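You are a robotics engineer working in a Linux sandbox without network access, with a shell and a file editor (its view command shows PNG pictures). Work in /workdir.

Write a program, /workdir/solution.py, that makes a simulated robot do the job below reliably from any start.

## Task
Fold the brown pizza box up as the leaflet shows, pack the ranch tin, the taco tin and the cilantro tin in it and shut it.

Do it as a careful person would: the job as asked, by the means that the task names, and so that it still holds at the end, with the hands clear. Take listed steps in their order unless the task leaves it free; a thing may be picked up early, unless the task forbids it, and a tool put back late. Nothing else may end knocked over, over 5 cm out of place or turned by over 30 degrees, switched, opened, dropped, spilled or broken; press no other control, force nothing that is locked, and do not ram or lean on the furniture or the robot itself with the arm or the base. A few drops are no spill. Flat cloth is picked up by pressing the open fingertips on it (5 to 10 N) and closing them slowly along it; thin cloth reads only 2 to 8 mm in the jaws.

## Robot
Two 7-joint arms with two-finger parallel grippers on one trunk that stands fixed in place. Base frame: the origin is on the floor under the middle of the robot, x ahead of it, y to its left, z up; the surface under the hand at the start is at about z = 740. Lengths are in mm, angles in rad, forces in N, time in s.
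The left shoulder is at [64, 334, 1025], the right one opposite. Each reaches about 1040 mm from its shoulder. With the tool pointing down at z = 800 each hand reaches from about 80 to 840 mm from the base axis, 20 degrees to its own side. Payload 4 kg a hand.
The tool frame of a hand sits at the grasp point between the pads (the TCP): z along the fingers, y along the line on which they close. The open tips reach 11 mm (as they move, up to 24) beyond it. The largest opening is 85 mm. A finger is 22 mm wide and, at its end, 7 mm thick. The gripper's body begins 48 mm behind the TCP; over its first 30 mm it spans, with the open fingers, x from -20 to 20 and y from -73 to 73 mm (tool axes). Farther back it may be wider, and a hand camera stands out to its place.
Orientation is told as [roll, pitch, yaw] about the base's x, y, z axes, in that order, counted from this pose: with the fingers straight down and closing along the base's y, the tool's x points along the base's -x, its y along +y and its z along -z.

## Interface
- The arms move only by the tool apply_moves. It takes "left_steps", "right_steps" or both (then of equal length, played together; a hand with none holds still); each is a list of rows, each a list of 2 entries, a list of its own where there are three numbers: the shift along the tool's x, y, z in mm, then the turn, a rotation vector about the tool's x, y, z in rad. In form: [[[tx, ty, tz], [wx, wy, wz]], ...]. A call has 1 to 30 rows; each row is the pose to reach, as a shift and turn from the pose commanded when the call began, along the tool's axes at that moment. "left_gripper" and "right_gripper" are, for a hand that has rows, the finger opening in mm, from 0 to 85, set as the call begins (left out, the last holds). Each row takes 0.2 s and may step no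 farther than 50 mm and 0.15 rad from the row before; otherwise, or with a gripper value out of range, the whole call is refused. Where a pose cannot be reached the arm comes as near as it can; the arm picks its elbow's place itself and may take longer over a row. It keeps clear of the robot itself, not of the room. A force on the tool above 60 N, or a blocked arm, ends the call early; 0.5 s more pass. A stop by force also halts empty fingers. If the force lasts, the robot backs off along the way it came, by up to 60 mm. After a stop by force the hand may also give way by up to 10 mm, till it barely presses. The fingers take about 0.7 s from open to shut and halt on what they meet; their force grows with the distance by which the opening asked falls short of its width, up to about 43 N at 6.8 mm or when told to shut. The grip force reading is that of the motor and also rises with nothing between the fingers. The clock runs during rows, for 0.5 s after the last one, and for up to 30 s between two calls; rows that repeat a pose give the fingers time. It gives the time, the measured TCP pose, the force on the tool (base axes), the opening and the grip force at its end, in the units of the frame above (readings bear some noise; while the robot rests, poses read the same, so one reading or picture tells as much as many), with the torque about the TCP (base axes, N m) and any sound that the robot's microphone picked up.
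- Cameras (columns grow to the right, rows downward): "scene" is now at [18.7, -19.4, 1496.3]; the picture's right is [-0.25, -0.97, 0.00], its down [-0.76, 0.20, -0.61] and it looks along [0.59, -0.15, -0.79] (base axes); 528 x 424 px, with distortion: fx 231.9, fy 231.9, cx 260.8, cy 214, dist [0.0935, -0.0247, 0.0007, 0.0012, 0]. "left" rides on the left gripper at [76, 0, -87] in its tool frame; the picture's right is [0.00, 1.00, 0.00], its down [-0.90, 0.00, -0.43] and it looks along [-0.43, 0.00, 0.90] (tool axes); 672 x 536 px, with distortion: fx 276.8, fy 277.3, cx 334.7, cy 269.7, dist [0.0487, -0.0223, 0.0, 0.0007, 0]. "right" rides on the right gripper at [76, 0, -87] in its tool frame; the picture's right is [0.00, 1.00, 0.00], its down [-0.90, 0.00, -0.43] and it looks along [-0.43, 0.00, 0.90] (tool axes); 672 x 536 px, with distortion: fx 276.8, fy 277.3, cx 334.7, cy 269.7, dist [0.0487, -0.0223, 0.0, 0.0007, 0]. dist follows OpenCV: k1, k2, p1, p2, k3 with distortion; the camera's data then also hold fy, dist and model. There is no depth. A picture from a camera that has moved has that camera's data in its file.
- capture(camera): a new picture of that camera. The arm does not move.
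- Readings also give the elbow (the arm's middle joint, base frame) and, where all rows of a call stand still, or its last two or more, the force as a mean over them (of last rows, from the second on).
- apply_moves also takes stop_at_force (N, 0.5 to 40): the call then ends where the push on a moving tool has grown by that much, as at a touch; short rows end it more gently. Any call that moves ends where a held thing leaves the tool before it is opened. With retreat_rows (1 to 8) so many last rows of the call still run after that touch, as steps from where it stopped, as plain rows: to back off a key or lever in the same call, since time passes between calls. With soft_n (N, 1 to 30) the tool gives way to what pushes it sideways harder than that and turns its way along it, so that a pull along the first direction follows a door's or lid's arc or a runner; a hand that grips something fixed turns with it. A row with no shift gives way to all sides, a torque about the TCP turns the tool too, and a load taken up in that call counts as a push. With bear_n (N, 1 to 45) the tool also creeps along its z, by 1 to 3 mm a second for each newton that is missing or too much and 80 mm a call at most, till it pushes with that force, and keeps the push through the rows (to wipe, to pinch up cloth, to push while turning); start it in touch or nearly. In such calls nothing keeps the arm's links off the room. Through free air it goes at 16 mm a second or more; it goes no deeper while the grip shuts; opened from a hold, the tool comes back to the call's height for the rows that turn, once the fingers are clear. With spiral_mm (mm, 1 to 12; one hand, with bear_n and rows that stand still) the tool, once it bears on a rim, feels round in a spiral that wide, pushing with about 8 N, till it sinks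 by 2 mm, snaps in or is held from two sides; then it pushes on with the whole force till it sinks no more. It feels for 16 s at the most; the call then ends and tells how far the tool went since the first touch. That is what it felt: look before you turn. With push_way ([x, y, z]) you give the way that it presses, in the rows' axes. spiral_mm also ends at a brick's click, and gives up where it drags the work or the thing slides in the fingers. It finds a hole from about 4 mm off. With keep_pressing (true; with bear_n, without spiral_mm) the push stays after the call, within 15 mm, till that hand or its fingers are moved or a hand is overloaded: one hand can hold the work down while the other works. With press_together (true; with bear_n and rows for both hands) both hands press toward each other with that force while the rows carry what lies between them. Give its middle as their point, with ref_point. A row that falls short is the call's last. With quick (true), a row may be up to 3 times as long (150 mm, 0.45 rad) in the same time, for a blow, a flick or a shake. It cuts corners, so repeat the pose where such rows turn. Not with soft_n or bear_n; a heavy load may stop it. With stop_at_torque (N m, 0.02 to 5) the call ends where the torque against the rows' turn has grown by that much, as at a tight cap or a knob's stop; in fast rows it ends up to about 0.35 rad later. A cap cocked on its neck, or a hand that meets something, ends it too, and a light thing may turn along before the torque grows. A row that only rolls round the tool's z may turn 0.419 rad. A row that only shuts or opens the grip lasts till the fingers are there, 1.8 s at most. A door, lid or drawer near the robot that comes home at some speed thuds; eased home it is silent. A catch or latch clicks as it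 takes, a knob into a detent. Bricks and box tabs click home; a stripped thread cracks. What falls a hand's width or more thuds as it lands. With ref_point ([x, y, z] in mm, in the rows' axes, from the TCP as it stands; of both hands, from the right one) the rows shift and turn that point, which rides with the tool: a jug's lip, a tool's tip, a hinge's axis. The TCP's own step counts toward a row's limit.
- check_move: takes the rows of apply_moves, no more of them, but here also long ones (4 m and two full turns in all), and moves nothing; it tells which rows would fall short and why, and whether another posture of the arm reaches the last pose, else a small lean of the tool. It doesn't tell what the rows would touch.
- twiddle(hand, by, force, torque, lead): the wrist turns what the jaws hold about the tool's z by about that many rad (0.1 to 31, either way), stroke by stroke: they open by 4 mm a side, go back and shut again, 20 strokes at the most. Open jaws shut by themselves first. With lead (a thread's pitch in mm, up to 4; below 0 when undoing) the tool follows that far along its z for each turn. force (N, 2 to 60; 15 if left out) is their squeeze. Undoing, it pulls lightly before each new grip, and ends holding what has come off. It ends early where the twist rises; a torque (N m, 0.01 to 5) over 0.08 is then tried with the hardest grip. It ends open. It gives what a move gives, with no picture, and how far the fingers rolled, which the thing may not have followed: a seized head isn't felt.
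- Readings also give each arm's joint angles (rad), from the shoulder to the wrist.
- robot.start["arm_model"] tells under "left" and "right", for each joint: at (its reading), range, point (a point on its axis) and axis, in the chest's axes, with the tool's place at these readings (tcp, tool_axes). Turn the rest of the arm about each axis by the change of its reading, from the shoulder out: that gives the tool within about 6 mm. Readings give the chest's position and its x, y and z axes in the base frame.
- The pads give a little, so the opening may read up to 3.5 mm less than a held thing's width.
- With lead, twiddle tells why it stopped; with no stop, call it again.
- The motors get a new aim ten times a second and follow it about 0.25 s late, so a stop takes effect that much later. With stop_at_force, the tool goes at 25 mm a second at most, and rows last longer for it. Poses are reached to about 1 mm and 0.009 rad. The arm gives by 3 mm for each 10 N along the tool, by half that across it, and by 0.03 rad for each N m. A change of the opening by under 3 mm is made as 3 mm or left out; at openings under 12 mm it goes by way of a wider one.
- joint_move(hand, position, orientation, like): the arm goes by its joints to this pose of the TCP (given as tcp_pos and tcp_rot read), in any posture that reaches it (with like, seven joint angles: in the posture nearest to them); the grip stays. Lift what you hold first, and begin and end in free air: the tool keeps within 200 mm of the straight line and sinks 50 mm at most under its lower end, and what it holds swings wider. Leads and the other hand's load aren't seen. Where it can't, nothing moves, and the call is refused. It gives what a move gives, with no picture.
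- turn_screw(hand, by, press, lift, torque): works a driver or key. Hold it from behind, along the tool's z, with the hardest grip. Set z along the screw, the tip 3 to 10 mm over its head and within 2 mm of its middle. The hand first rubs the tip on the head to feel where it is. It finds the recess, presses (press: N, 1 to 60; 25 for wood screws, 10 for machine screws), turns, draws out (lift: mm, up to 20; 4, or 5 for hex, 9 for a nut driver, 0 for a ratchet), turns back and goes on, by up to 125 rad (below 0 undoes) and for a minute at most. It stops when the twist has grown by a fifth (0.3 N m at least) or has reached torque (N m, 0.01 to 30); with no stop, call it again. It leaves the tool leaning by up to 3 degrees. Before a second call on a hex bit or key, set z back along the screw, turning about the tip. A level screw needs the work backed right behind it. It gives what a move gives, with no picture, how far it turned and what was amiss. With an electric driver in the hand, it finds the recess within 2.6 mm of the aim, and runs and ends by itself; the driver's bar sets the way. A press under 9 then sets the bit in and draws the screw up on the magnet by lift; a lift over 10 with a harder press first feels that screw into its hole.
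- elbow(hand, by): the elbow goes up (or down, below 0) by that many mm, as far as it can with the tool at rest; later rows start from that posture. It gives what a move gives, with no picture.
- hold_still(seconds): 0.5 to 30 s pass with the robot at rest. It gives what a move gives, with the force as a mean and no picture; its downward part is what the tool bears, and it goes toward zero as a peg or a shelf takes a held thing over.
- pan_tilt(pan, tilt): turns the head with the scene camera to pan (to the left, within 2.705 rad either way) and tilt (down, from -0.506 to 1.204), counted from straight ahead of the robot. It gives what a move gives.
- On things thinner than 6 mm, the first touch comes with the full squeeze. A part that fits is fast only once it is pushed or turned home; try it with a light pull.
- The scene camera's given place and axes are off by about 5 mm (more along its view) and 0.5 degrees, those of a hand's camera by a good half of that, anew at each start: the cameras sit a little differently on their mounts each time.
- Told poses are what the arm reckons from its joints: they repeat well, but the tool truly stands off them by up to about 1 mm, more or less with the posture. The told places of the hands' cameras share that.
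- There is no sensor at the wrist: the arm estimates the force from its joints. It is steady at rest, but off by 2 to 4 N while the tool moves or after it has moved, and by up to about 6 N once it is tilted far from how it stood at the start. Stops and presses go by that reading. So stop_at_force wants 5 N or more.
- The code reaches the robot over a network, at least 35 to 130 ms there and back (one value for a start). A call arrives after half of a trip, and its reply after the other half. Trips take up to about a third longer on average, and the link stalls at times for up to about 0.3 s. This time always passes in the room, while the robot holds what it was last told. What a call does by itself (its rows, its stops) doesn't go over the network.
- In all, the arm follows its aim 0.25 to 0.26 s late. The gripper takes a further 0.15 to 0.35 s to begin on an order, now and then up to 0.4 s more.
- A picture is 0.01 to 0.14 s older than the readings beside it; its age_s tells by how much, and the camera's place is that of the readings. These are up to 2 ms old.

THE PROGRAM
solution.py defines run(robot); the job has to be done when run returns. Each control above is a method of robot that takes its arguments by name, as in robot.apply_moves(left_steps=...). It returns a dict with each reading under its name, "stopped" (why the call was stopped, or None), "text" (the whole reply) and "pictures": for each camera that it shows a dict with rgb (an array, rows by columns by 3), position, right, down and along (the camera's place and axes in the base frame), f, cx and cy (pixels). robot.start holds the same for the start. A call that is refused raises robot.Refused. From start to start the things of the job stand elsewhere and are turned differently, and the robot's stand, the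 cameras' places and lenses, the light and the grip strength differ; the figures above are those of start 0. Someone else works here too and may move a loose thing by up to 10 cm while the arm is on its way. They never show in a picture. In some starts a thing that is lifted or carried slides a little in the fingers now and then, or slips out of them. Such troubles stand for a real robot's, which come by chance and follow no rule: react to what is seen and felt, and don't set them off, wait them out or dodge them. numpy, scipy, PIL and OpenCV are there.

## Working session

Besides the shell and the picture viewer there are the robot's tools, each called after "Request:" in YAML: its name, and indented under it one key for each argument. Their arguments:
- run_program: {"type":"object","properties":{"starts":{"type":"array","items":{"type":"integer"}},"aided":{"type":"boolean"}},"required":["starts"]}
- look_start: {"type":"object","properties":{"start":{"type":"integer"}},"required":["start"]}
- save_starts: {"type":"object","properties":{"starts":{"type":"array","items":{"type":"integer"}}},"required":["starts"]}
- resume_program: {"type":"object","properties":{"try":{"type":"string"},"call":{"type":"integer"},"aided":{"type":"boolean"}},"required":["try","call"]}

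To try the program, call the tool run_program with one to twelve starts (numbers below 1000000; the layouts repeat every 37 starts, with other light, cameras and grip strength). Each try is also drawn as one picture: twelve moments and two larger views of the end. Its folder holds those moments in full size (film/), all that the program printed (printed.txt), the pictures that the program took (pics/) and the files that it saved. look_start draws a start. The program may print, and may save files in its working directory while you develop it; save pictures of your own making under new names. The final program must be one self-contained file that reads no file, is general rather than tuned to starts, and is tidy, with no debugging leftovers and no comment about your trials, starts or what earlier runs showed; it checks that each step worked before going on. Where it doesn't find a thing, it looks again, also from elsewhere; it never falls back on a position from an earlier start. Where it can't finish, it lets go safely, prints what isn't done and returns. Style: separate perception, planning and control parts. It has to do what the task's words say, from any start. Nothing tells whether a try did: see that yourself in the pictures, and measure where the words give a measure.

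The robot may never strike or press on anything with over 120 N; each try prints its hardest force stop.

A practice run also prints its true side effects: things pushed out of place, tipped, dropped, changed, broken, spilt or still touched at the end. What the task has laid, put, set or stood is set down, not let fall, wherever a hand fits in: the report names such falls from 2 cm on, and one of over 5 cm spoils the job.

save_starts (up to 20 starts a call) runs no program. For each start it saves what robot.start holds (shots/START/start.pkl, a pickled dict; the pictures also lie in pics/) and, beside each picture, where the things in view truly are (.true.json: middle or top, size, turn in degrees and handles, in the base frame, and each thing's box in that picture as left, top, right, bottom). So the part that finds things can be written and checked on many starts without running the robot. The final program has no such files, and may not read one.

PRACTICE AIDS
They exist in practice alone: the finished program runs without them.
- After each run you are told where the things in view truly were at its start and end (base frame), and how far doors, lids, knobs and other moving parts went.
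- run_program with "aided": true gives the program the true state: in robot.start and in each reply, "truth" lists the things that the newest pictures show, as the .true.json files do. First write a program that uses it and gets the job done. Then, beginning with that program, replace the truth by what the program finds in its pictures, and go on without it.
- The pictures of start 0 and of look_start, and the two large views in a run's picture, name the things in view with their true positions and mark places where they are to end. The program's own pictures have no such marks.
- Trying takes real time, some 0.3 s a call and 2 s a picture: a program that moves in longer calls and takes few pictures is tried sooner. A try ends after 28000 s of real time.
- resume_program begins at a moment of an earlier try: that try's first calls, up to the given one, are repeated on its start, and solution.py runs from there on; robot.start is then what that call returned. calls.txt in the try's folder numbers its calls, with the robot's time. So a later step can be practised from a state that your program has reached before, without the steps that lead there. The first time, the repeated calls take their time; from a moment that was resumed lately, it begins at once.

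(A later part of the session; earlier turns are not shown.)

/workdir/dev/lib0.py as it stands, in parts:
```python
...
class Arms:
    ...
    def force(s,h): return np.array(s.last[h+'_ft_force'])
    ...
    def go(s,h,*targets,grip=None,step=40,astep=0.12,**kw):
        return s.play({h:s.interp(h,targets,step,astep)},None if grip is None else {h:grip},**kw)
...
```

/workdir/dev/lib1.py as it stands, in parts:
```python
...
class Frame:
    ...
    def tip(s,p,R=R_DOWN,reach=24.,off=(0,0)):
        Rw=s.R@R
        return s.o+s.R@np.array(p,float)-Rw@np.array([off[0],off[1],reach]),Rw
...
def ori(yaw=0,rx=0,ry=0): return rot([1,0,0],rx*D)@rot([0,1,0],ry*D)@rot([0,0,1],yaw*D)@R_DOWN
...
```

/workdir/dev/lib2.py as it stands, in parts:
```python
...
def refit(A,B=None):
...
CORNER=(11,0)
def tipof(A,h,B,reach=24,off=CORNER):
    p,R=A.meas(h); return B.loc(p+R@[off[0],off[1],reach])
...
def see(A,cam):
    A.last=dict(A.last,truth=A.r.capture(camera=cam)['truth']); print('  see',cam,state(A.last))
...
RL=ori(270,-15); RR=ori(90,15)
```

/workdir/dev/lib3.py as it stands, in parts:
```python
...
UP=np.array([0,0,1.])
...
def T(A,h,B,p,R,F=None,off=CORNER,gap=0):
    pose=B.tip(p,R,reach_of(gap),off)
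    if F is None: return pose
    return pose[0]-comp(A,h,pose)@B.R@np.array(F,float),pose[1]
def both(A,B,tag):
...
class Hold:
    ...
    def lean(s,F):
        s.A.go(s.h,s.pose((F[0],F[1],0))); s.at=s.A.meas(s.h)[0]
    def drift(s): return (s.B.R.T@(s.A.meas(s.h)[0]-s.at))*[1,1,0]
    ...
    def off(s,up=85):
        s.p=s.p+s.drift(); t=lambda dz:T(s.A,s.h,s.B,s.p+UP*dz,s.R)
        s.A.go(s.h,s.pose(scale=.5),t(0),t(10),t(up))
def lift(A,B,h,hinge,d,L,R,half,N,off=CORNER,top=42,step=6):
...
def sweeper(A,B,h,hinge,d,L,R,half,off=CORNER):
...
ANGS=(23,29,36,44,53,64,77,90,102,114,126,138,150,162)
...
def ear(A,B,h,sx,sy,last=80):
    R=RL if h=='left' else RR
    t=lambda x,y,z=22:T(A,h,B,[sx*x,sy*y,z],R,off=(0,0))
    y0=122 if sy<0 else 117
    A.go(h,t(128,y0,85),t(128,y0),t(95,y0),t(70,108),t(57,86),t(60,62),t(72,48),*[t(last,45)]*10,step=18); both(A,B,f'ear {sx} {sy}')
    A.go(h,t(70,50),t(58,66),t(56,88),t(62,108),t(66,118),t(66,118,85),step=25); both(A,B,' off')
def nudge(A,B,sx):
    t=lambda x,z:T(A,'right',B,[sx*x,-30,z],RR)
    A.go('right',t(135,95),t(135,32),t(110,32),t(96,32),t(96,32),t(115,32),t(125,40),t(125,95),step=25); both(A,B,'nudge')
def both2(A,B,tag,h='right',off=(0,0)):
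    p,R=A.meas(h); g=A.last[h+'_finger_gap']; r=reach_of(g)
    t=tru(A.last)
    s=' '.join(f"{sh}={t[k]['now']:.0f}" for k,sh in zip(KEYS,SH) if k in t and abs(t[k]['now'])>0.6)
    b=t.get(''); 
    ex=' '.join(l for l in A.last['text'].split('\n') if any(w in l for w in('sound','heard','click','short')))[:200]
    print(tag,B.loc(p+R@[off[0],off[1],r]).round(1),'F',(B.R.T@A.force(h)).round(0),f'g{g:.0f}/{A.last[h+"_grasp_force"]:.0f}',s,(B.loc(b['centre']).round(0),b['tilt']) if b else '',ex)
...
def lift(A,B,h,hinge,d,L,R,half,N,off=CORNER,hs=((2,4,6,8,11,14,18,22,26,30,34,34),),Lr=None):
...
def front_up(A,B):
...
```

```bash
cd /workdir && head -8 runs/025_start24/calls.txt; cat >> dev/lib3.py <<'EOF'
def side(A,B,H,sx,end=150,Nend=25,dwell=8):
    h='right'; d=(-sx,0); hinge=np.array((sx*91.4,-20.)); H.lean(np.array(d)*9)
    lift(A,B,h,hinge+H.drift()[:2],d,49.6,RR,5,17,hs=((2,4,6,8,11,14,17,20,23,26,29,32,32),))
    sw=sweeper(A,B,h,hinge+H.drift()[:2],d,49.6,RR,5)
    A.go(h,sw(14,-2),sw(16,0),sw(17,2.5),sw(18,5),*[sw(a,5) for a in ANGS if a<130],sw(134,6),sw(140,Nend*.5),sw(145,Nend*.75),sw(end,Nend),sw(end,Nend)); both2(A,B,' over',h,CORNER)
    A.last=A.r.hold_still(seconds=dwell); both2(A,B,' dwelt',h,CORNER)
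    A.go(h,sw(143,Nend*.4),*[sw(a,0) for a in (135,115,98,80,66)]); p,R=A.cmd[h]; A.go(h,(p+UP*65,R)); both2(A,B,' back',h,CORNER)
EOF
./mk <<'EOF'
def run(robot):
    A=Arms(robot)
    see(A,'right')
    B=refit(A)
    H=Hold(A,B,'left',(0,35))
    side(A,B,H,1,150,24)
    A.go('right',B.tip([100,-90,100],RR),B.tip([-150,-90,100],RR))
    see(A,'right')
    B=refit(A)
    side(A,B,H,-1,153,32)
    A.go('right',B.tip([-130,-100,100],RR))
    H.off()
    A.go('left',B.tip([0,130,100],RL))
    see(A,'left'); B=refit(A)
    H=Hold(A,B,'right',(0,-35),N=18)
    ear(A,B,'left',1,1)
    ear(A,B,'left',-1,1)
    H.off()
    A.go('right',B.tip([0,-150,120],RR))
    H=Hold(A,B,'left',(0,35),N=25)
    see(A,'right')
    ear(A,B,'right',-1,-1); nudge(A,B,-1)
    A.go('right',B.tip([-110,-120,100],RR))
    ear(A,B,'right',1,-1); nudge(A,B,1)
    H.off()
    A.go('right',B.tip([100,-150,120],RR),B.tip([0,-200,120],ori(180,0)))
    see(A,'right')
EOF
```

```text
1 12.8 s joint_move
2 18.4 s joint_move
3 20.5 s apply_moves
4 22.9 s apply_moves
5 23.6 s apply_moves
6 23.7 s capture
7 24.4 s apply_moves
8 26.6 s apply_moves
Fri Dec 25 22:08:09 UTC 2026
```

Request:
resume_program:
  try: "runs/025_start24"
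  call: 3
  aided: true

```text
start 24: the program ran to its end; ended at 145 s after 51 calls; force stops 1, the hardest at 62 N; side effects: none; picture: runs/029_start24/film.png
truly, at the start (base frame, mm): brown pizza box middle [517.0, 32.0, 741.0], turned -2.0 degrees; ranch tin middle [513.0, -328.0, 758.0], turned -118.0 degrees; brown pizza box inside top [517.0, 33.0, 743.0], turned -2.0 degrees; taco tin middle [602.0, -349.0, 758.0], turned -111.0 degrees; cilantro tin middle [678.0, -400.0, 758.0], turned -104.0 degrees; brown pizza box left side middle [401.0, 36.0, 741.0], turned to 0.0 degrees (shut 90.0, open 0.0); brown pizza box left front ear middle [397.0, -76.0, 741.0], turned to -0.0 degrees (shut 90.0, open 0.0); brown pizza box left back ear middle [405.0, 147.0, 741.0], turned to 0.0 degrees (shut 90.0, open 0.0); brown pizza box front wall middle [513.0, -80.0, 741.0], turned to -0.0 degrees (shut 90.0, open 0.0); brown pizza box wall top middle [512.0, -107.0, 741.0], turned to -0.0 degrees (shut 90.0, open 0.0); brown pizza box inner wall middle [511.0, -135.0, 741.0], turned to 0.0 degrees (shut 90.0, open 0.0); brown pizza box back wall middle [521.0, 143.0, 741.0], turned to -0.0 degrees (shut 90.0, open 0.0); seasoning board middle [599.0, -357.0, 744.0], turned -113.0 degrees; brown pizza box right side middle [633.0, 27.0, 741.0], turned to 0.0 degrees (shut 90.0, open 0.0); brown pizza box left lid wing middle [419.0, 256.0, 741.0], turned to 0.0 degrees (shut 90.0, open 0.0); brown pizza box right front ear middle [629.0, -85.0, 741.0], turned to -0.0 degrees (shut 90.0, open 0.0)
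truly, at the end (base frame, mm): brown pizza box middle [548.0, -25.0, 741.0], turned -4.0 degrees; ranch tin middle [513.0, -328.0, 758.0], turned -118.0 degrees; brown pizza box inside top [548.0, -23.0, 743.0], turned -4.0 degrees; taco tin middle [602.0, -349.0, 758.0], turned -111.0 degrees; cilantro tin middle [678.0, -400.0, 758.0], turned -104.0 degrees; brown pizza box left back ear middle [461.0, 91.0, 766.0], turned to -8.6 degrees (shut 90.0, open 0.0); brown pizza box back wall middle [555.0, 86.0, 742.0], turned to 0.0 degrees (shut 90.0, open 0.0); brown pizza box left side middle [458.0, -19.0, 766.0], turned to 94.0 degrees (shut 90.0, open 0.0); brown pizza box wall top middle [539.0, -164.0, 742.0], turned to 0.0 degrees (shut 90.0, open 0.0); brown pizza box left front ear middle [433.0, -124.0, 767.0], turned to -38.3 degrees (shut 90.0, open 0.0); brown pizza box inner wall middle [537.0, -191.0, 742.0], turned to 0.0 degrees (shut 90.0, open 0.0); brown pizza box front wall middle [541.0, -136.0, 742.0], turned to 0.4 degrees (shut 90.0, open 0.0); brown pizza box right back ear middle [652.0, 78.0, 766.0], turned to -13.9 degrees (shut 90.0, open 0.0); brown pizza box right side middle [638.0, -31.0, 766.0], turned to 91.6 degrees (shut 90.0, open 0.0); brown pizza box lid middle [562.0, 192.0, 742.0], turned to -0.0 degrees (shut 90.0, open 0.0); brown pizza box left lid wing middle [456.0, 202.0, 742.0], turned to 0.3 degrees (shut 90.0, open 0.0)
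truly, parts that move: brown pizza box left side turns from 90 (shut) to 0 (open) degrees: 0 at the start, 0 to 159.1 on the way, 94 at the end; brown pizza box left front ear turns from 90 (shut) to 0 (open) degrees: -0 at the start, -73 to -0 on the way, -38.3 at the end; brown pizza box left back ear turns from 90 (shut) to 0 (open) degrees: 0 at the start, -72.9 to 0.1 on the way, -8.6 at the end; brown pizza box front wall turns from 90 (shut) to 0 (open) degrees: -0 at the start, -0 to 0.8 on the way, 0.4 at the end; brown pizza box wall top turns from 90 (shut) to 0 (open) degrees: -0 at the start, -0 to -0 on the way, 0 at the end; brown pizza box inner wall turns from 90 (shut) to 0 (open) degrees: 0 at the start, 0 to 0 on the way, 0 at the end; brown pizza box back wall turns from 90 (shut) to 0 (open) degrees: -0 at the start, -0 to 0.2 on the way, 0 at the end; brown pizza box right side turns from 90 (shut) to 0 (open) degrees: 0 at the start, 0 to 160 on the way, 91.6 at the end
```

```bash
cd /workdir && ./L | sed 's/(array(\[ *-\?0., *-\?0., *1.\]), 0)//'
```

```text
/workdir/runs/029_start24
  see right box 517,32,741 y-2 t0 
hold | l [ 0.7 34.3  2.2] F[ 3. -0. 36.] g0 | r [  99.4 -110.9  127.2] F[ 1.  2. -0.] g0 | box 517,32,741 y-2 t0  t 23.7 
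 down [145.7 -20.7  -0.8] F [7. 1. 2.] g0/21   
 loaded [144.7 -20.7  -0.5] F [17. -1.  4.] g0/21   
 lifted [133.2 -21.   27.7] F [14. -1.  2.] g0/21 Rs=36 (array([-1.,  0.,  1.]), 0) 
 err [1.1 1.  1.4]
 let go [158.1 -18.9  11.4] F [ 2.  2. -0.] g0/21 Rs=14 (array([-1.,  0.,  1.]), 0) 
 over [ 63.5 -19.8  20. ] F [17.  4. 16.] g0/21 Rs=147 Rfe=-28 Rbe=-28 (array([-1.,  0.,  1.]), 0) 
 dwelt [ 58.8 -20.3  13.7] F [14.  4. 11.] g0/21 Rs=160 Rfe=-76 Rbe=-76 (array([-1.,  0.,  1.]), 0) 
 back [117.  -19.7  96.3] F [ 1.  2. -1.] g0/21 Rs=94 Rfe=-42 Rbe=-42 (array([-1.,  0.,  1.]), 0) 
  see right box 516,32,741 y-3 t0 Rs=94 Rfe=-42 Rbe=-42
 down [-146.3  -19.9   -0.4] F [-6.  1.  5.] g0/21 Rs=94 Rfe=-42 Rbe=-42  
 loaded [-144.9  -20.    -0.5] F [-17.   1.   4.] g0/21 Rs=94 Rfe=-42 Rbe=-42  
 lifted [-129.3  -20.2   33.8] F [-13.  -1.   7.] g0/21 Ls=46 Rs=94 Rfe=-42 Rbe=-42  
 err [2.1 1.1 0.8]
 let go [-154.9  -18.7   10.8] F [-0.  1. -2.] g0/20 Ls=19 Rs=94 Rfe=-42 Rbe=-42  
 over [-64.4 -20.5  20. ] F [-12.   7.  19.] g0/20 Ls=148 Rs=94 Lfe=-28 Rfe=-42 Lbe=-28 Rbe=-42  
 dwelt [-61.  -22.3  14.2] F [-6.  6.  9.] g0/21 Ls=159 Rs=94 Lfe=-73 Rfe=-42 Lbe=-73 Rbe=-42  
 back [-118.9  -20.6   97.3] F [ 2.  2. -0.] g0/21 Ls=94 Rs=94 Lfe=-40 Rfe=-42 Lbe=-40 Rbe=-42  
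  see left box 516,32,741 y-2 t0 Ls=94 Lfe=-40 Lbe=-40 Rbe=-42
hold | l [  0.2 141.   97.1] F[ 1. -2.  2.] g0 | r [ -0.2 -35.    2. ] F[ 1.  1. 13.] g0 | 516,32,741 Ls=94 Rs=94 Lfe=-40 Rfe=-42 Lbe=-40 Rbe=-42 t 87.1 
ear 1 1 | l [80.3 55.3 20.5] F[3. 1. 1.] g0 | r [ -0.6 -39.2   1.9] F[-3. -4. 14.] g0 | 514,25,741 Rs=129 Rbe=-20 fw=1 t 94.6 
 off | l [ 65.2 128.5  82.9] F[ 0. -0.  1.] g0 | r [  0.3 -33.2   2. ] F[ 2.  4. 11.] g0 | 512,34,741 y2 Rs=95 Rbe=-11 t 96.7 
STOP stopped in row 18 (left hand): the force on the tool passed its limit at 62 N (the readings are from after the stop); the commanded pose is now the me
ear -1 1 | l [-114.4  133.8   36.9] F[ 1. -0.  2.] g0 | r [  4.9 -37.3   3.1] F[ 1.  2. -0.] g0 | 517,29,741 Ls=91 Rs=94 Lfe=-38 Lbe=-9 t 100.8 
 off | l [-66.7 128.2  82. ] F[1. 1. 0.] g0 | 548,-25,742 y-4 Ls=94 Lbe=-8 Rbe=-12 t 103.5 
hold | l [-0.  34.5  2. ] F[ 1.  0. 21.] g0 | r [   3.8 -160.4  126. ] F[ 1.  0. -1.] g0 | 548,-25,741 t 109.7 
  see right box 548,-25,741 y-4 t0 Ls=94 Rs=94 Lfe=-38 Lbe=-8 Rbe=-12
ear -1 -1 | r [-74.1 -55.1  27.4] F[ 1.  1. -1.] g0 | t 117.2 
 off | r [ -61.7 -128.6   90.6] F[ 2.  2. -2.] g0 | Lbe=-9 t 119.4 
nudge | r [-121.1  -30.3  102.8] F[ 0.  1. -1.] g0 | t 123.1 
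ear 1 -1 | r [ 85.7 -55.1  31.5] F[ 1.  2. -1.] g0 | Rfe=-42 Rbe=-14 t 133.0 
 off | r [  70.4 -128.1   92.7] F[ 0.  0. -2.] g0 | t 135.1 
nudge | r [129.1 -30.1 107.5] F[ 2.  2. -2.] g0 | Rs=92 t 139.0 
  see right box 548,-25,741 y-4 t0 Ls=94 Rs=92 Lfe=-38 Lbe=-9 Rbe=-14
```

```bash
cd /workdir && cat >> dev/lib3.py <<'EOF'
def side(A,B,H,sx,goal=151):
    h='right'; d=(-sx,0); hinge=np.array((sx*91.4,-20.)); H.lean(np.array(d)*9)
    lift(A,B,h,hinge+H.drift()[:2],d,49.6,RR,5,17,hs=((2,4,6,8,11,14,17,20,23,26,29,32,32),))
    hg=hinge+H.drift()[:2]; sw=sweeper(A,B,h,hg,d,49.6,RR,5)
    A.go(h,sw(14,-2),sw(16,0),sw(17,2.5),sw(18,5),*[sw(a,5) for a in ANGS if a<130],sw(134,6),sw(140,12),sw(144,18),sw(144,18)); both2(A,B,' over',h,CORNER)
    aim=144
    for i in range(5):
        p=tipof(A,h,B); est=177.5-np.arctan2(p[2]-1.5,sx*(hg[0]-p[0])+5)/D
        aim+=np.clip(0.8*(goal-est),-6,4)
        A.go(h,*[sw(aim,18)]*4); both2(A,B,f' est {est:.0f} aim {aim:.0f}',h,CORNER)
    A.go(h,sw(141,6),*[sw(a,0) for a in (135,115,98,80,66)]); p,R=A.cmd[h]; A.go(h,(p+UP*65,R)); both2(A,B,' back',h,CORNER)
def ear(A,B,h,sx,sy,last=80):
    R=RL if h=='left' else RR
    t=lambda x,y,z=22:T(A,h,B,[sx*x,sy*y,z],R,off=(0,0))
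    y0=122 if sy<0 else 117
    A.go(h,t(145,92,85),t(145,92),t(135,108),t(118,y0),t(95,y0),t(70,108),t(57,86),t(60,62),t(72,48),*[t(last,45)]*10,step=20); both(A,B,f'ear {sx} {sy}')
    A.go(h,t(70,50),t(58,66),t(56,88),t(62,108),t(66,118),t(66,118,85),step=25); both(A,B,' off')
def nudge(A,B,sx):
    t=lambda x,z:T(A,'right',B,[sx*x,-30,z],RR)
    A.go('right',t(135,95),t(135,32),t(110,32),t(97,32),t(97,32),t(115,32),t(125,40),t(125,95),step=25); both(A,B,'nudge')
EOF
./mk <<'EOF'
def run(robot):
    A=Arms(robot)
    see(A,'right')
    B=refit(A)
    H=Hold(A,B,'left',(0,35))
    side(A,B,H,1)
    A.go('right',B.tip([100,-90,100],RR),B.tip([-150,-90,100],RR))
    see(A,'right')
    B=refit(A)
    side(A,B,H,-1)
    A.go('right',B.tip([-130,-100,100],RR))
    H.off()
    A.go('left',B.tip([0,130,100],RL))
    see(A,'left'); B=refit(A)
    H=Hold(A,B,'right',(0,-35),N=18)
    ear(A,B,'left',1,1)
    ear(A,B,'left',-1,1)
    H.off()
    A.go('right',B.tip([0,-150,120],RR))
    H=Hold(A,B,'left',(0,35),N=25)
    see(A,'right')
    ear(A,B,'right',-1,-1); nudge(A,B,-1)
    A.go('right',B.tip([-110,-120,100],RR))
    ear(A,B,'right',1,-1); nudge(A,B,1)
    H.off()
    A.go('right',B.tip([100,-150,120],RR),B.tip([0,-200,120],ori(180,0)))
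    see(A,'right')
EOF
```

```text
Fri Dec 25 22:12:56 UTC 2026
```

Request:
resume_program:
  try: "runs/025_start24"
  call: 3
  aided: true

```text
start 24: the program ran to its end; ended at 147 s after 60 calls; force stops 0; side effects: none; picture: runs/030_start24/film.png
truly, at the start (base frame, mm): brown pizza box middle [517.0, 32.0, 741.0], turned -2.0 degrees; ranch tin middle [513.0, -328.0, 758.0], turned -118.0 degrees; brown pizza box inside top [517.0, 33.0, 743.0], turned -2.0 degrees; taco tin middle [602.0, -349.0, 758.0], turned -111.0 degrees; cilantro tin middle [678.0, -400.0, 758.0], turned -104.0 degrees; brown pizza box left side middle [401.0, 36.0, 741.0], turned to 0.0 degrees (shut 90.0, open 0.0); brown pizza box left front ear middle [397.0, -76.0, 741.0], turned to -0.0 degrees (shut 90.0, open 0.0); brown pizza box left back ear middle [405.0, 147.0, 741.0], turned to 0.0 degrees (shut 90.0, open 0.0); brown pizza box front wall middle [513.0, -80.0, 741.0], turned to -0.0 degrees (shut 90.0, open 0.0); brown pizza box wall top middle [512.0, -107.0, 741.0], turned to -0.0 degrees (shut 90.0, open 0.0); brown pizza box inner wall middle [511.0, -135.0, 741.0], turned to 0.0 degrees (shut 90.0, open 0.0); brown pizza box back wall middle [521.0, 143.0, 741.0], turned to -0.0 degrees (shut 90.0, open 0.0); seasoning board middle [599.0, -357.0, 744.0], turned -113.0 degrees; brown pizza box right side middle [633.0, 27.0, 741.0], turned to 0.0 degrees (shut 90.0, open 0.0); brown pizza box left lid wing middle [419.0, 256.0, 741.0], turned to 0.0 degrees (shut 90.0, open 0.0); brown pizza box right front ear middle [629.0, -85.0, 741.0], turned to -0.0 degrees (shut 90.0, open 0.0)
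truly, at the end (base frame, mm): brown pizza box middle [516.0, 31.0, 741.0], turned -3.0 degrees; ranch tin middle [513.0, -328.0, 758.0], turned -118.0 degrees; brown pizza box inside top [516.0, 33.0, 743.0], turned -3.0 degrees; taco tin middle [602.0, -349.0, 758.0], turned -111.0 degrees; cilantro tin middle [678.0, -400.0, 758.0], turned -104.0 degrees; brown pizza box left back ear middle [456.0, 114.0, 766.0], turned to 96.7 degrees (shut 90.0, open 0.0); brown pizza box right back ear middle [584.0, 107.0, 765.0], turned to 96.4 degrees (shut 90.0, open 0.0); brown pizza box left side middle [424.0, 36.0, 766.0], turned to 90.1 degrees (shut 90.0, open 0.0); brown pizza box right side middle [607.0, 26.0, 766.0], turned to 91.4 degrees (shut 90.0, open 0.0); brown pizza box back wall middle [522.0, 142.0, 742.0], turned to 0.1 degrees (shut 90.0, open 0.0); brown pizza box inner wall middle [506.0, -135.0, 742.0], turned to -0.0 degrees (shut 90.0, open 0.0); brown pizza box wall top middle [508.0, -108.0, 742.0], turned to 0.0 degrees (shut 90.0, open 0.0); brown pizza box left front ear middle [449.0, -45.0, 766.0], turned to 96.3 degrees (shut 90.0, open 0.0); brown pizza box right front ear middle [573.0, -52.0, 765.0], turned to 97.4 degrees (shut 90.0, open 0.0); brown pizza box front wall middle [509.0, -80.0, 742.0], turned to 0.0 degrees (shut 90.0, open 0.0); brown pizza box lid middle [528.0, 248.0, 742.0], turned to -0.1 degrees (shut 90.0, open 0.0)
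truly, parts that move: brown pizza box left side turns from 90 (shut) to 0 (open) degrees: 0 at the start, 0 to 155.6 on the way, 90.1 at the end; brown pizza box left front ear turns from 90 (shut) to 0 (open) degrees: -0 at the start, -61.6 to 172 on the way, 96.3 at the end; brown pizza box left back ear turns from 90 (shut) to 0 (open) degrees: 0 at the start, -61.6 to 172 on the way, 96.7 at the end; brown pizza box front wall turns from 90 (shut) to 0 (open) degrees: -0 at the start, -0 to 0.1 on the way, 0 at the end; brown pizza box wall top turns from 90 (shut) to 0 (open) degrees: -0 at the start, -0 to -0 on the way, 0 at the end; brown pizza box inner wall turns from 90 (shut) to 0 (open) degrees: 0 at the start, 0 to 0 on the way, -0 at the end; brown pizza box back wall turns from 90 (shut) to 0 (open) degrees: -0 at the start, -0 to 0.2 on the way, 0.1 at the end; brown pizza box right side turns from 90 (shut) to 0 (open) degrees: 0 at the start, 0 to 158.2 on the way, 91.4 at the end
```

```bash
cd /workdir && ./L | sed 's/(array(\[ *-\?0., *-\?0., *1.\]), 0)//'; tail -2 $(ls -d runs/* | tail -1)/calls.txt
```

```text
/workdir/runs/030_start24
  see right box 517,32,741 y-2 t0 
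hold | l [ 0.3 34.   2.1] F[ 1.  0. 36.] g0 | r [  99.3 -110.6  127.3] F[ 1.  2. -1.] g0 | box 517,32,741 y-2 t0  t 23.7 
 down [145.8 -20.4  -0.7] F [6. 1. 3.] g0/21   
 loaded [144.7 -20.3  -0.7] F [16. -0.  4.] g0/20   
 lifted [133.1 -20.8  28.5] F [14. -0.  2.] g0/21 Rs=37 (array([-1.,  0.,  1.]), 0) 
 err [1.1 1.2 2. ]
 let go [158.1 -18.7  12. ] F [ 2.  2. -0.] g0/21 Rs=14 (array([-1.,  0.,  1.]), 0) 
 over [ 62.4 -19.7  23.3] F [11.  2. 12.] g0/21 Rs=144 Rfe=-20 Rbe=-20 (array([-1.,  0.,  1.]), 0) 
 est 144 aim 148 [ 60.2 -19.6  20.5] F [11.  3. 12.] g0/21 Rs=150 Rfe=-38 Rbe=-38 (array([-1.,  0.,  1.]), 0) 
 est 149 aim 150 [ 57.7 -19.9  15.7] F [10.  4.  7.] g0/21 Rs=158 Rfe=-68 Rbe=-68 (array([-1.,  0.,  1.]), 0) 
 est 157 aim 145 [ 57.8 -19.9  16.1] F [8. 3. 5.] g0/22 Rs=158 Rfe=-69 Rbe=-69 (array([-1.,  0.,  1.]), 0) 
 est 156 aim 141 [ 57.7 -20.   16.5] F [6. 1. 3.] g0/21 Rs=157 Rfe=-68 Rbe=-68 (array([-1.,  0.,  1.]), 0) 
 est 156 aim 137 [ 58.4 -20.1  17.9] F [6. 2. 2.] g0/21 Rs=155 Rfe=-63 Rbe=-63 (array([-1.,  0.,  1.]), 0) 
 back [117.8 -20.1  96.3] F [ 2.  1. -1.] g0/21 Rs=91 Rfe=-35 Rbe=-35 (array([-1.,  0.,  1.]), 0) 
  see right box 516,32,741 y-2 t0 Rs=91 Rfe=-35 Rbe=-35
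 down [-146.2  -19.9   -0.6] F [-6.  2.  7.] g0/21 Rs=91 Rfe=-35 Rbe=-35  
 loaded [-145.   -19.8   -0.5] F [-17.   1.   5.] g0/21 Rs=91 Rfe=-35 Rbe=-35  
 lifted [-130.3  -20.3   32.6] F [-13.  -0.   5.] g0/21 Ls=44 Rs=91 Rfe=-35 Rbe=-35 (array([1., 0., 1.]), 0) 
 err [1.8 1.3 0.3]
 let go [-155.2  -18.6   10.3] F [1. 0. 0.] g0/21 Ls=18 Rs=91 Rfe=-35 Rbe=-35 (array([1., 0., 1.]), 0) 
 over [-66.5 -20.7  23.7] F [-8.  4.  7.] g0/21 Ls=142 Rs=91 Lfe=-14 Rfe=-35 Lbe=-14 Rbe=-35 (array([1., 0., 1.]), 0) 
 est 140 aim 148 [-65.  -21.   21.9] F [-8.  4.  8.] g0/21 Ls=145 Rs=91 Lfe=-23 Rfe=-35 Lbe=-23 Rbe=-35 (array([1., 0., 1.]), 0) 
 est 144 aim 152 [-64.2 -20.9  20.7] F [-8.  3. 10.] g0/21 Ls=147 Rs=91 Lfe=-29 Rfe=-35 Lbe=-29 Rbe=-35 (array([1., 0., 1.]), 0) 
 est 146 aim 156 [-62.7 -21.   18.3] F [-8.  3. 11.] g0/21 Ls=152 Rs=91 Lfe=-47 Rfe=-35 Lbe=-47 Rbe=-35 (array([1., 0., 1.]), 0) 
 est 151 aim 156 [-61.7 -21.   16.4] F [-6.  4.  7.] g0/22 Ls=156 Rs=91 Lfe=-61 Rfe=-35 Lbe=-61 Rbe=-35 (array([1., 0., 1.]), 0) 
 est 154 aim 154 [-61.9 -21.   16.7] F [-5.  4.  5.] g0/21 Ls=155 Rs=91 Lfe=-62 Rfe=-35 Lbe=-62 Rbe=-35 (array([1., 0., 1.]), 0) 
 back [-118.5  -20.    97.5] F [ 1.  1. -2.] g0/21 Ls=89 Rs=91 Lfe=-30 Rfe=-35 Lbe=-30 Rbe=-35  
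  see left box 516,32,741 y-2 t0 Ls=89 Lfe=-30 Lbe=-30 Rbe=-35
hold | l [ -0.1 140.4  97.3] F[ 2. -1.  1.] g0 | r [  0.1 -35.2   1.9] F[ 1.  0. 13.] g0 | 516,32,741 Ls=89 Rs=91 Lfe=-30 Rfe=-35 Lbe=-30 Rbe=-35 t 83.0 
ear 1 1 | l [78.  55.5 19.7] F[-4.  2.  4.] g0 | 518,32,741 Rs=81 Rfe=-32 Rbe=172 t 90.7 
 off | l [ 65.5 127.9  82.5] F[ 0.  0. -0.] g0 | Rbe=97 t 93.0 
ear -1 1 | l [-77.2  55.5  19.8] F[4. 3. 1.] g0 | 518,31,741 y-3 Ls=79 Rs=82 Lfe=-26 Lbe=172 Rbe=96 t 101.3 
 off | l [-66.  127.9  82. ] F[0. 1. 0.] g0 | Ls=80 Lbe=97 t 103.6 
hold | l [ 0.8 34.2  2. ] F[ 2. -0. 21.] g0 | r [  -0.8 -160.8  116.3] F[ 1.  2. -1.] g0 | t 110.6 
  see right box 518,31,741 y-3 t0 Ls=80 Rs=82 Lfe=-26 Rfe=-32 Lbe=97 Rbe=96
ear -1 -1 | r [-80.8 -55.8  18.3] F[4. 1. 0.] g0 | Ls=72 Lfe=172 t 118.7 
 off | r [ -67.1 -128.9   82. ] F[ 1. -0. -1.] g0 | Lfe=96 t 120.8 
nudge | r [-125.6  -30.3   94.2] F[ 1.  1. -1.] g0 | Ls=90 t 124.6 
ear 1 -1 | r [ 80.4 -55.5  19.8] F[ 0.  1. -2.] g0 | Rs=76 Rfe=172 t 135.5 
 off | r [  66.1 -129.6   82.1] F[ 2.  0. -2.] g0 | Rfe=97 t 137.7 
nudge | r [124.7 -30.7  95.5] F[ 2.  0. -2.] g0 | 516,31,741 Rs=91 t 141.4 
  see right box 516,31,741 y-3 t0 Ls=90 Rs=91 Lfe=96 Rfe=97 Lbe=97 Rbe=96
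62 147.3 s apply_moves
63 147.3 s capture
```

```bash
cd /workdir
./mk <<'EOF'
def run(robot):
    A=Arms(robot)
    see(A,'right'); B=refit(A)
    H=Hold(A,B,'left',(0,30))
    H.lean((0,9))
    front_up(A,B)
    R=ori(180,20)
    for y,z in ((-78,90),(-68,85),(-58,77),(-50,67),(-46,56),(-46,46),(-48,38),(-52,31),(-56,26),(-60,22)):
        A.go('right',T(A,'right',B,[0,y,z],R,off=(0,0))); both2(A,B,f'{y},{z}')
        if np.linalg.norm(A.force('right'))>25: break
    A.last=robot.hold_still(seconds=5)
    for y,z in ((-50,35),(-44,50),(-42,70),(-42,90),(-50,120)):
        A.go('right',T(A,'right',B,[0,y,z],R,off=(0,0))); both2(A,B,f'{y},{z}')
    A.go('right',T(A,'right',B,[0,-150,130],R,off=(0,0)))
    H.off()
    see(A,'right')
EOF
```

```text
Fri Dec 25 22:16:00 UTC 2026
```

Request:
resume_program:
  try: "runs/030_start24"
  call: 62
  aided: true

```text
start 24: the program ran to its end; ended at 185 s after 29 calls; force stops 0; side effects: none; picture: runs/031_start24/film.png
truly, at the start (base frame, mm): brown pizza box middle [517.0, 32.0, 741.0], turned -2.0 degrees; ranch tin middle [513.0, -328.0, 758.0], turned -118.0 degrees; brown pizza box inside top [517.0, 33.0, 743.0], turned -2.0 degrees; taco tin middle [602.0, -349.0, 758.0], turned -111.0 degrees; cilantro tin middle [678.0, -400.0, 758.0], turned -104.0 degrees; brown pizza box left side middle [401.0, 36.0, 741.0], turned to 0.0 degrees (shut 90.0, open 0.0); brown pizza box left front ear middle [397.0, -76.0, 741.0], turned to -0.0 degrees (shut 90.0, open 0.0); brown pizza box left back ear middle [405.0, 147.0, 741.0], turned to 0.0 degrees (shut 90.0, open 0.0); brown pizza box front wall middle [513.0, -80.0, 741.0], turned to -0.0 degrees (shut 90.0, open 0.0);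 brown pizza box wall top middle [512.0, -107.0, 741.0], turned to -0.0 degrees (shut 90.0, open 0.0); brown pizza box inner wall middle [511.0, -135.0, 741.0], turned to 0.0 degrees (shut 90.0, open 0.0); brown pizza box back wall middle [521.0, 143.0, 741.0], turned to -0.0 degrees (shut 90.0, open 0.0); seasoning board middle [599.0, -357.0, 744.0], turned -113.0 degrees; brown pizza box right side middle [633.0, 27.0, 741.0], turned to 0.0 degrees (shut 90.0, open 0.0); brown pizza box left lid wing middle [419.0, 256.0, 741.0], turned to 0.0 degrees (shut 90.0, open 0.0); brown pizza box right front ear middle [629.0, -85.0, 741.0], turned to -0.0 degrees (shut 90.0, open 0.0)
truly, at the end (base frame, mm): brown pizza box middle [515.0, 31.0, 741.0], turned -3.0 degrees; ranch tin middle [513.0, -328.0, 758.0], turned -118.0 degrees; brown pizza box inside top [515.0, 32.0, 743.0], turned -3.0 degrees; taco tin middle [602.0, -349.0, 758.0], turned -111.0 degrees; cilantro tin middle [678.0, -400.0, 758.0], turned -104.0 degrees; brown pizza box inner wall middle [510.0, -66.0, 802.0], turned to 30.1 degrees (shut 90.0, open 0.0); brown pizza box wall top middle [509.0, -85.0, 783.0], turned to 56.9 degrees (shut 90.0, open 0.0); brown pizza box right back ear middle [583.0, 107.0, 765.0], turned to 96.4 degrees (shut 90.0, open 0.0); brown pizza box left back ear middle [456.0, 114.0, 766.0], turned to 96.7 degrees (shut 90.0, open 0.0); brown pizza box right side middle [606.0, 25.0, 766.0], turned to 91.4 degrees (shut 90.0, open 0.0); brown pizza box left side middle [424.0, 36.0, 766.0], turned to 90.1 degrees (shut 90.0, open 0.0); brown pizza box back wall middle [522.0, 142.0, 742.0], turned to 0.1 degrees (shut 90.0, open 0.0); brown pizza box front wall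 middle [509.0, -71.0, 761.0], turned to 51.3 degrees (shut 90.0, open 0.0); brown pizza box right front ear middle [572.0, -56.0, 765.0], turned to 89.5 degrees (shut 90.0, open 0.0); brown pizza box left front ear middle [448.0, -49.0, 766.0], turned to 89.2 degrees (shut 90.0, open 0.0); brown pizza box lid middle [528.0, 247.0, 742.0], turned to -0.2 degrees (shut 90.0, open 0.0)
truly, parts that move: brown pizza box left side turns from 90 (shut) to 0 (open) degrees: 0 at the start, 0 to 155.6 on the way, 90.1 at the end; brown pizza box left front ear turns from 90 (shut) to 0 (open) degrees: -0 at the start, -61.6 to 172 on the way, 89.2 at the end; brown pizza box left back ear turns from 90 (shut) to 0 (open) degrees: 0 at the start, -61.6 to 172 on the way, 96.7 at the end; brown pizza box front wall turns from 90 (shut) to 0 (open) degrees: -0 at the start, -0.1 to 90.8 on the way, 51.3 at the end; brown pizza box wall top turns from 90 (shut) to 0 (open) degrees: -0 at the start, -0 to 98.8 on the way, 56.9 at the end; brown pizza box inner wall turns from 90 (shut) to 0 (open) degrees: 0 at the start, 0 to 56.4 on the way, 30.1 at the end; brown pizza box back wall turns from 90 (shut) to 0 (open) degrees: -0 at the start, -0 to 0.2 on the way, 0.1 at the end; brown pizza box right side turns from 90 (shut) to 0 (open) degrees: 0 at the start, 0 to 158.2 on the way, 91.4 at the end
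```

```bash
cd /workdir && cat > L2 <<'EOF'
#!/bin/bash
./L | sed 's/(array(\[ *-\?0., *-\?0., *1.\]), 0)//; s/[LR]be=9[0-9] *//g; s/array//; s/ \+/ /g'; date; tail -1 $(ls -d runs/* | tail -1)/calls.txt
EOF
chmod +x L2; ./L2
```

```text
/workdir/runs/031_start24
 see right box 516,31,741 y-3 t0 Ls=90 Rs=91 Lfe=96 Rfe=97 
hold | l [-0.4 29.8 2.1] F[ 3. -3. 36.] g0 | r [ 14.5 -199.5 119.8] F[ 2. 1. -2.] g0 | box 516,31,741 y-3 t0 Ls=90 Rs=91 Lfe=96 Rfe=97 t 150.2 
 down [ -1.7 -195.4 -0.4] F [ 1. -5. 3.] g0/21 Ls=90 Rs=91 Lfe=96 Rfe=97 
 loaded [ -1.5 -193.9 -0.5] F [ 0. -15. 2.] g0/21 Ls=90 Rs=91 Lfe=96 Rfe=97 
 lifted [ -1.6 -182.7 31. ] F [ -1. -12. 5.] g0/20 Ls=90 Rs=91 Lfe=96 Rfe=97 top=17 in=22 
 err [ 0.7 -0.7 -0.6]
 let go [ 0.7 -207.4 9.4] F [ 1. 3. -0.] g0/21 Ls=90 Rs=91 Lfe=96 Rfe=97 top=3 in=7 
44 [ 0.9 -158.7 58.6] F [ 3. -1. -1.] g0/21 Ls=90 Rs=91 Lfe=96 Rfe=97 fw=17 top=29 in=24 
88 [ 0.5 -87.2 89.7] F [ 1. -0. 2.] g0/21 Ls=90 Rs=91 Lfe=96 Rfe=97 fw=72 top=27 in=20 
-78,90 [ 0.2 -77.7 90.3] F [ 2. -0. 1.] g0/21 Ls=90 Rs=91 Lfe=96 Rfe=97 fw=80 top=23 in=17 
-68,85 [ 0. -67. 85.6] F [ 0. -1. 2.] g0/21 Ls=90 Rs=91 Lfe=96 Rfe=97 fw=88 top=23 in=17 
-58,77 [ 0. -58.2 78. ] F [-1. -2. 2.] g0/21 Ls=90 Rs=91 Lfe=96 Rfe=97 fw=91 top=30 in=21 
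-50,67 [ 0. -50.6 67.6] F [ 1. -2. 1.] g0/16 Ls=90 Rs=91 Lfe=97 Rfe=97 fw=91 top=46 in=23 
-46,56 [ 0.2 -46.2 57.3] F [ 2. -3. 3.] g0/21 Ls=90 Rs=91 Lfe=97 Rfe=97 fw=91 top=63 in=22 
-46,46 [ 0.4 -45.5 47.8] F [ 3. -1. 2.] g0/21 Ls=90 Rs=91 Lfe=97 Rfe=97 fw=91 top=79 in=21 
-48,38 [ 0.2 -46.1 40.7] F [4. 0. 3.] g0/20 Ls=91 Rs=91 Lfe=96 Rfe=97 fw=91 top=91 in=21 
-52,31 [ 0.1 -48.6 35.4] F [3. 3. 6.] g0/21 Ls=91 Rs=92 Lfe=93 Rfe=94 fw=90 top=98 in=27 
-56,26 [ 0.5 -51.2 31.1] F [2. 4. 9.] g0/20 Ls=91 Rs=92 Lfe=93 Rfe=93 fw=90 top=99 in=39 
-60,22 [ 0.6 -54.4 26.9] F [1. 7. 7.] g0/21 Ls=91 Rs=92 Lfe=92 Rfe=92 fw=90 top=99 in=54 
-50,35 [ -0.5 -49.3 35. ] F [ 1. 2. -0.] g0/21 Ls=91 Rs=91 Lfe=90 Rfe=90 fw=86 top=86 in=42 (([-1., 0., 1.]), 0) 
-44,50 [ -0.2 -43.2 50.5] F [ 1. -0. -2.] g0/21 Ls=90 Rs=91 Lfe=89 Rfe=90 fw=68 top=75 in=36 (([-1., 0., 1.]), 0) 
-42,70 [ -0.1 -40.7 69.4] F [ 1. 2. -2.] g0/21 Ls=90 Rs=91 Lfe=89 Rfe=90 fw=51 top=57 in=30 (([-1., 0., 1.]), 0) 
-42,90 [ -0.3 -41. 90.2] F [ 1. 1. -1.] g0/21 Ls=90 Rs=91 Lfe=89 Rfe=90 fw=51 top=57 in=30 (([-1., 0., 1.]), 0) 
-50,120 [ 0.1 -49.3 119.9] F [ 1. 0. -2.] g0/21 Ls=90 Rs=91 Lfe=89 Rfe=90 fw=51 top=57 in=30 (([-1., 0., 1.]), 0) 
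 see right box 515,31,741 y-3 t0 Ls=90 Rs=91 Lfe=89 Rfe=90 fw=51 top=57 in=30
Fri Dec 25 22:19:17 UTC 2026
91 184.5 s capture
```

```bash
cd /workdir && cat >> dev/lib3.py <<'EOF'
def roll(A,B,verbose=True):
    h='right'; R=ori(180,0)
    def t(yp,z,g,F=None): return T(A,h,B,[0,yp-g/2,z],R,F,off=(0,0),gap=g)
    def step(tag,*ps,grip=None):
        A.go(h,*ps,grip=grip,step=15); both2(A,B,tag)
    step('back',t(-103,88,0),t(-112,88,0))
    step('open',*[A.cmd[h]]*5,grip=44)
    step('over',t(-86,90,44),t(-72,85,44),t(-60,76,44),t(-51,66,44),t(-46,55,44),t(-45,45,44),t(-46,36,44),t(-48,29,44))
    step('g34',*[t(-56,23,34)]*4,grip=34)
    step('g24',*[t(-65,18,24)]*4,grip=24)
    step('g15',*[t(-74,14,15)]*4,grip=15)
    step('g0',*[t(-83.2,14,0)]*6,grip=4)
    A.last=A.r.hold_still(seconds=2); both2(A,B,'held')
    step('open',*[A.cmd[h]]*5,grip=30)
    step('up',t(-68,90,30))
EOF
./mk <<'EOF'
def run(robot):
    A=Arms(robot)
    see(A,'right'); B=refit(A)
    H=Hold(A,B,'left',(0,30))
    H.lean((0,9))
    front_up(A,B)
    H.lean((0,0))
    roll(A,B)
    A.go('right',T(A,'right',B,[0,-150,130],ori(180,0),off=(0,0)))
    H.off()
    see(A,'right')
EOF
```

```text
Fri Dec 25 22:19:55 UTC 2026
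```

Request:
resume_program:
  try: "runs/030_start24"
  call: 62
  aided: true

```text
start 24: the program ran to its end; ended at 186 s after 24 calls; force stops 0; side effects: none; picture: runs/032_start24/film.png
truly, at the start (base frame, mm): brown pizza box middle [517.0, 32.0, 741.0], turned -2.0 degrees; ranch tin middle [513.0, -328.0, 758.0], turned -118.0 degrees; brown pizza box inside top [517.0, 33.0, 743.0], turned -2.0 degrees; taco tin middle [602.0, -349.0, 758.0], turned -111.0 degrees; cilantro tin middle [678.0, -400.0, 758.0], turned -104.0 degrees; brown pizza box left side middle [401.0, 36.0, 741.0], turned to 0.0 degrees (shut 90.0, open 0.0); brown pizza box left front ear middle [397.0, -76.0, 741.0], turned to -0.0 degrees (shut 90.0, open 0.0); brown pizza box left back ear middle [405.0, 147.0, 741.0], turned to 0.0 degrees (shut 90.0, open 0.0); brown pizza box front wall middle [513.0, -80.0, 741.0], turned to -0.0 degrees (shut 90.0, open 0.0); brown pizza box wall top middle [512.0, -107.0, 741.0], turned to -0.0 degrees (shut 90.0, open 0.0); brown pizza box inner wall middle [511.0, -135.0, 741.0], turned to 0.0 degrees (shut 90.0, open 0.0); brown pizza box back wall middle [521.0, 143.0, 741.0], turned to -0.0 degrees (shut 90.0, open 0.0); seasoning board middle [599.0, -357.0, 744.0], turned -113.0 degrees; brown pizza box right side middle [633.0, 27.0, 741.0], turned to 0.0 degrees (shut 90.0, open 0.0); brown pizza box left lid wing middle [419.0, 256.0, 741.0], turned to 0.0 degrees (shut 90.0, open 0.0); brown pizza box right front ear middle [629.0, -85.0, 741.0], turned to -0.0 degrees (shut 90.0, open 0.0)
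truly, at the end (base frame, mm): brown pizza box middle [516.0, 27.0, 741.0], turned -3.0 degrees; ranch tin middle [513.0, -328.0, 758.0], turned -118.0 degrees; brown pizza box inside top [516.0, 29.0, 743.0], turned -3.0 degrees; taco tin middle [602.0, -349.0, 758.0], turned -111.0 degrees; cilantro tin middle [678.0, -400.0, 758.0], turned -104.0 degrees; brown pizza box inner wall middle [510.0, -70.0, 801.0], turned to 36.2 degrees (shut 90.0, open 0.0); brown pizza box wall top middle [509.0, -90.0, 783.0], turned to 55.0 degrees (shut 90.0, open 0.0); brown pizza box right back ear middle [584.0, 103.0, 765.0], turned to 96.2 degrees (shut 90.0, open 0.0); brown pizza box front wall middle [510.0, -75.0, 760.0], turned to 50.2 degrees (shut 90.0, open 0.0); brown pizza box right side middle [606.0, 22.0, 766.0], turned to 91.3 degrees (shut 90.0, open 0.0); brown pizza box left back ear middle [456.0, 111.0, 766.0], turned to 96.4 degrees (shut 90.0, open 0.0); brown pizza box left side middle [424.0, 32.0, 766.0], turned to 90.1 degrees (shut 90.0, open 0.0); brown pizza box right front ear middle [573.0, -60.0, 765.0], turned to 89.5 degrees (shut 90.0, open 0.0); brown pizza box left front ear middle [449.0, -53.0, 766.0], turned to 89.4 degrees (shut 90.0, open 0.0); brown pizza box back wall middle [522.0, 138.0, 742.0], turned to 0.0 degrees (shut 90.0, open 0.0); brown pizza box lid middle [528.0, 244.0, 742.0], turned to -0.1 degrees (shut 90.0, open 0.0)
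truly, parts that move: brown pizza box left side turns from 90 (shut) to 0 (open) degrees: 0 at the start, 0 to 90.7 on the way, 90.1 at the end; brown pizza box left front ear turns from 90 (shut) to 0 (open) degrees: -0 at the start, -0 to 96.3 on the way, 89.4 at the end; brown pizza box left back ear turns from 90 (shut) to 0 (open) degrees: 0 at the start, 0 to 96.7 on the way, 96.4 at the end; brown pizza box front wall turns from 90 (shut) to 0 (open) degrees: -0 at the start, -0.1 to 90.6 on the way, 50.2 at the end; brown pizza box wall top turns from 90 (shut) to 0 (open) degrees: -0 at the start, -0 to 98 on the way, 55 at the end; brown pizza box inner wall turns from 90 (shut) to 0 (open) degrees: 0 at the start, 0 to 65.6 on the way, 36.2 at the end; brown pizza box back wall turns from 90 (shut) to 0 (open) degrees: -0 at the start, -0 to 0.2 on the way, 0 at the end; brown pizza box right side turns from 90 (shut) to 0 (open) degrees: 0 at the start, 0 to 91.6 on the way, 91.3 at the end
```

```bash
cd /workdir && ./L2
```

```text
/workdir/runs/032_start24
 see right box 516,31,741 y-3 t0 Ls=90 Rs=91 Lfe=96 Rfe=97 
hold | l [-0.9 30.1 2.1] F[ 2. -1. 38.] g0 | r [ 14.4 -199.4 119.8] F[ 2. 1. -2.] g0 | box 516,31,741 y-3 t0 Ls=90 Rs=91 Lfe=96 Rfe=97 t 150.2 
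 down [ -2.1 -195.4 -0.4] F [ 1. -5. 2.] g0/21 Ls=90 Rs=91 Lfe=96 Rfe=97 
 loaded [ -2. -194. -0.3] F [ -1. -16. 2.] g0/21 Ls=90 Rs=91 Lfe=96 Rfe=97 
 lifted [ -1.9 -183.1 30.7] F [ -1. -12. 5.] g0/21 Ls=90 Rs=91 Lfe=96 Rfe=97 top=17 in=22 
 err [ 0.6 0.1 -0.3]
 let go [ 0.5 -206.5 9.7] F [1. 2. 0.] g0/21 Ls=90 Rs=91 Lfe=96 Rfe=97 top=3 in=6 
44 [ 0.7 -159.1 58.1] F [ 4. -1. -1.] g0/21 Ls=90 Rs=91 Lfe=96 Rfe=97 fw=17 top=30 in=24 
88 [ 0.4 -87.7 89.6] F [ 1. -0. 1.] g0/22 Ls=90 Rs=91 Lfe=96 Rfe=97 fw=71 top=27 in=19 
back [ -0.5 -111.5 89.7] F [1. 0. 3.] g0/21 Ls=90 Rs=91 Lfe=96 Rfe=97 fw=59 top=26 in=19 
open [ 0. -111.7 90.5] F [0. 0. 2.] g44/0 Ls=90 Rs=91 Lfe=96 Rfe=97 fw=73 top=26 in=19 
over [ 0.6 -67.1 32.9] F [0. 1. 7.] g46/1 Ls=91 Rs=92 Lfe=94 Rfe=96 fw=91 top=93 in=24 
g34 [ 0.4 -71. 26. ] F [1. 1. 5.] g35/2 Ls=91 Rs=92 Lfe=92 Rfe=93 fw=90 top=98 in=34 
g24 [ 0.9 -75.1 20.5] F [1. 1. 4.] g26/4 Ls=91 Rs=92 Lfe=92 Rfe=92 fw=90 top=98 in=51 
STOP stopped in row 3 (right hand): the held thing left the tool; the commanded pose is now the measured one
g15 [ 0.3 -77.6 17.3] F [ 1. 0. -1.] g22/14 Ls=91 Rs=92 Lfe=90 Rfe=90 fw=89 top=97 in=62 (([-1., 0., 1.]), 0) 
g0 [ 1. -78.9 17.3] F [1. 4. 5.] g21/24 Ls=91 Rs=92 Lfe=90 Rfe=90 fw=89 top=96 in=64 (([ 0., -1., 1.]), 0) 
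held [ 1.2 -79.3 17.4] F [1. 3. 4.] g21/24 Ls=91 Rs=92 Lfe=90 Rfe=90 fw=89 top=94 in=66 (([ 0., -1., 1.]), 0) 
open [ 1.2 -79.2 18.5] F [1. 3. 1.] g31/1 Ls=90 Rs=92 Lfe=90 Rfe=90 fw=88 top=93 in=58 (([ 0., -1., 1.]), 0) 
up [ 0.5 -83.1 89.8] F [ 1. 3. -1.] g30/0 Ls=90 Rs=91 Lfe=89 Rfe=90 fw=50 top=55 in=36 (([ 0., -4., 1.]), 0) 
 see right box 516,27,741 y-3 t0 Ls=90 Rs=91 Lfe=89 Rfe=90 fw=50 top=55 in=36
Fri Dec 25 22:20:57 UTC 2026
86 185.7 s capture
```

```bash
cd /workdir && cat >> dev/lib3.py <<'EOF'
def roll(A,B,verbose=True):
    h='right'; R=ori(180,0)
    def t(yp,z,g,F=None): return T(A,h,B,[0,yp-g/2,z],R,F,off=(0,0),gap=g)
    def step(tag,*ps,grip=None):
        A.go(h,*ps,grip=grip,step=15)
        if A.last['stopped']: A.go(h,*ps[-2:],grip=grip,step=15)
        both2(A,B,tag)
    step('back',t(-103,88,0),t(-112,88,0))
    step('open',*[A.cmd[h]]*5,grip=44)
    step('over',t(-86,90,44),t(-72,85,44),t(-60,76,44),t(-51,66,44),t(-46,55,44),t(-45,45,44),t(-46,36,44),t(-48,29,44))
    step('g34',*[t(-56,20,34)]*4,grip=34)
    step('g27',t(-62,14,27),t(-62,8,27),t(-62,5,27),t(-62,5,27),grip=27)
    step('g0',*[t(-69,6,20)]*6,grip=0)
    for i in range(2): step('again',*[t(-69,6,20)]*6,grip=0)
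    if A.last[h+'_finger_gap']>13:
        step('up3',*[t(-69,9,20)]*6)
    if A.last[h+'_finger_gap']>13:
        step('up6',*[t(-69,12,20)]*6)
    if A.last[h+'_finger_gap']>13:
        step('push',*[t(-69,9,20,(0,12,0))]*8)
    if A.last[h+'_finger_gap']>13:
        step('pull',*[t(-69,9,20,(0,-12,0))]*8)
    step('centre',*[t(-76,9,14)]*4)
    step('open',*[A.cmd[h]]*5,grip=30)
    step('up',t(-68,90,30))
EOF
./mk <<'EOF'
def run(robot):
    A=Arms(robot)
    see(A,'right'); B=refit(A)
    H=Hold(A,B,'left',(0,25))
    H.lean((0,9))
    front_up(A,B)
    H.lean((0,0))
    roll(A,B)
    A.go('right',T(A,'right',B,[0,-150,130],ori(180,0),off=(0,0)))
    H.off()
    see(A,'right')
EOF
```

```text
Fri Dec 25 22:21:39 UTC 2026
```

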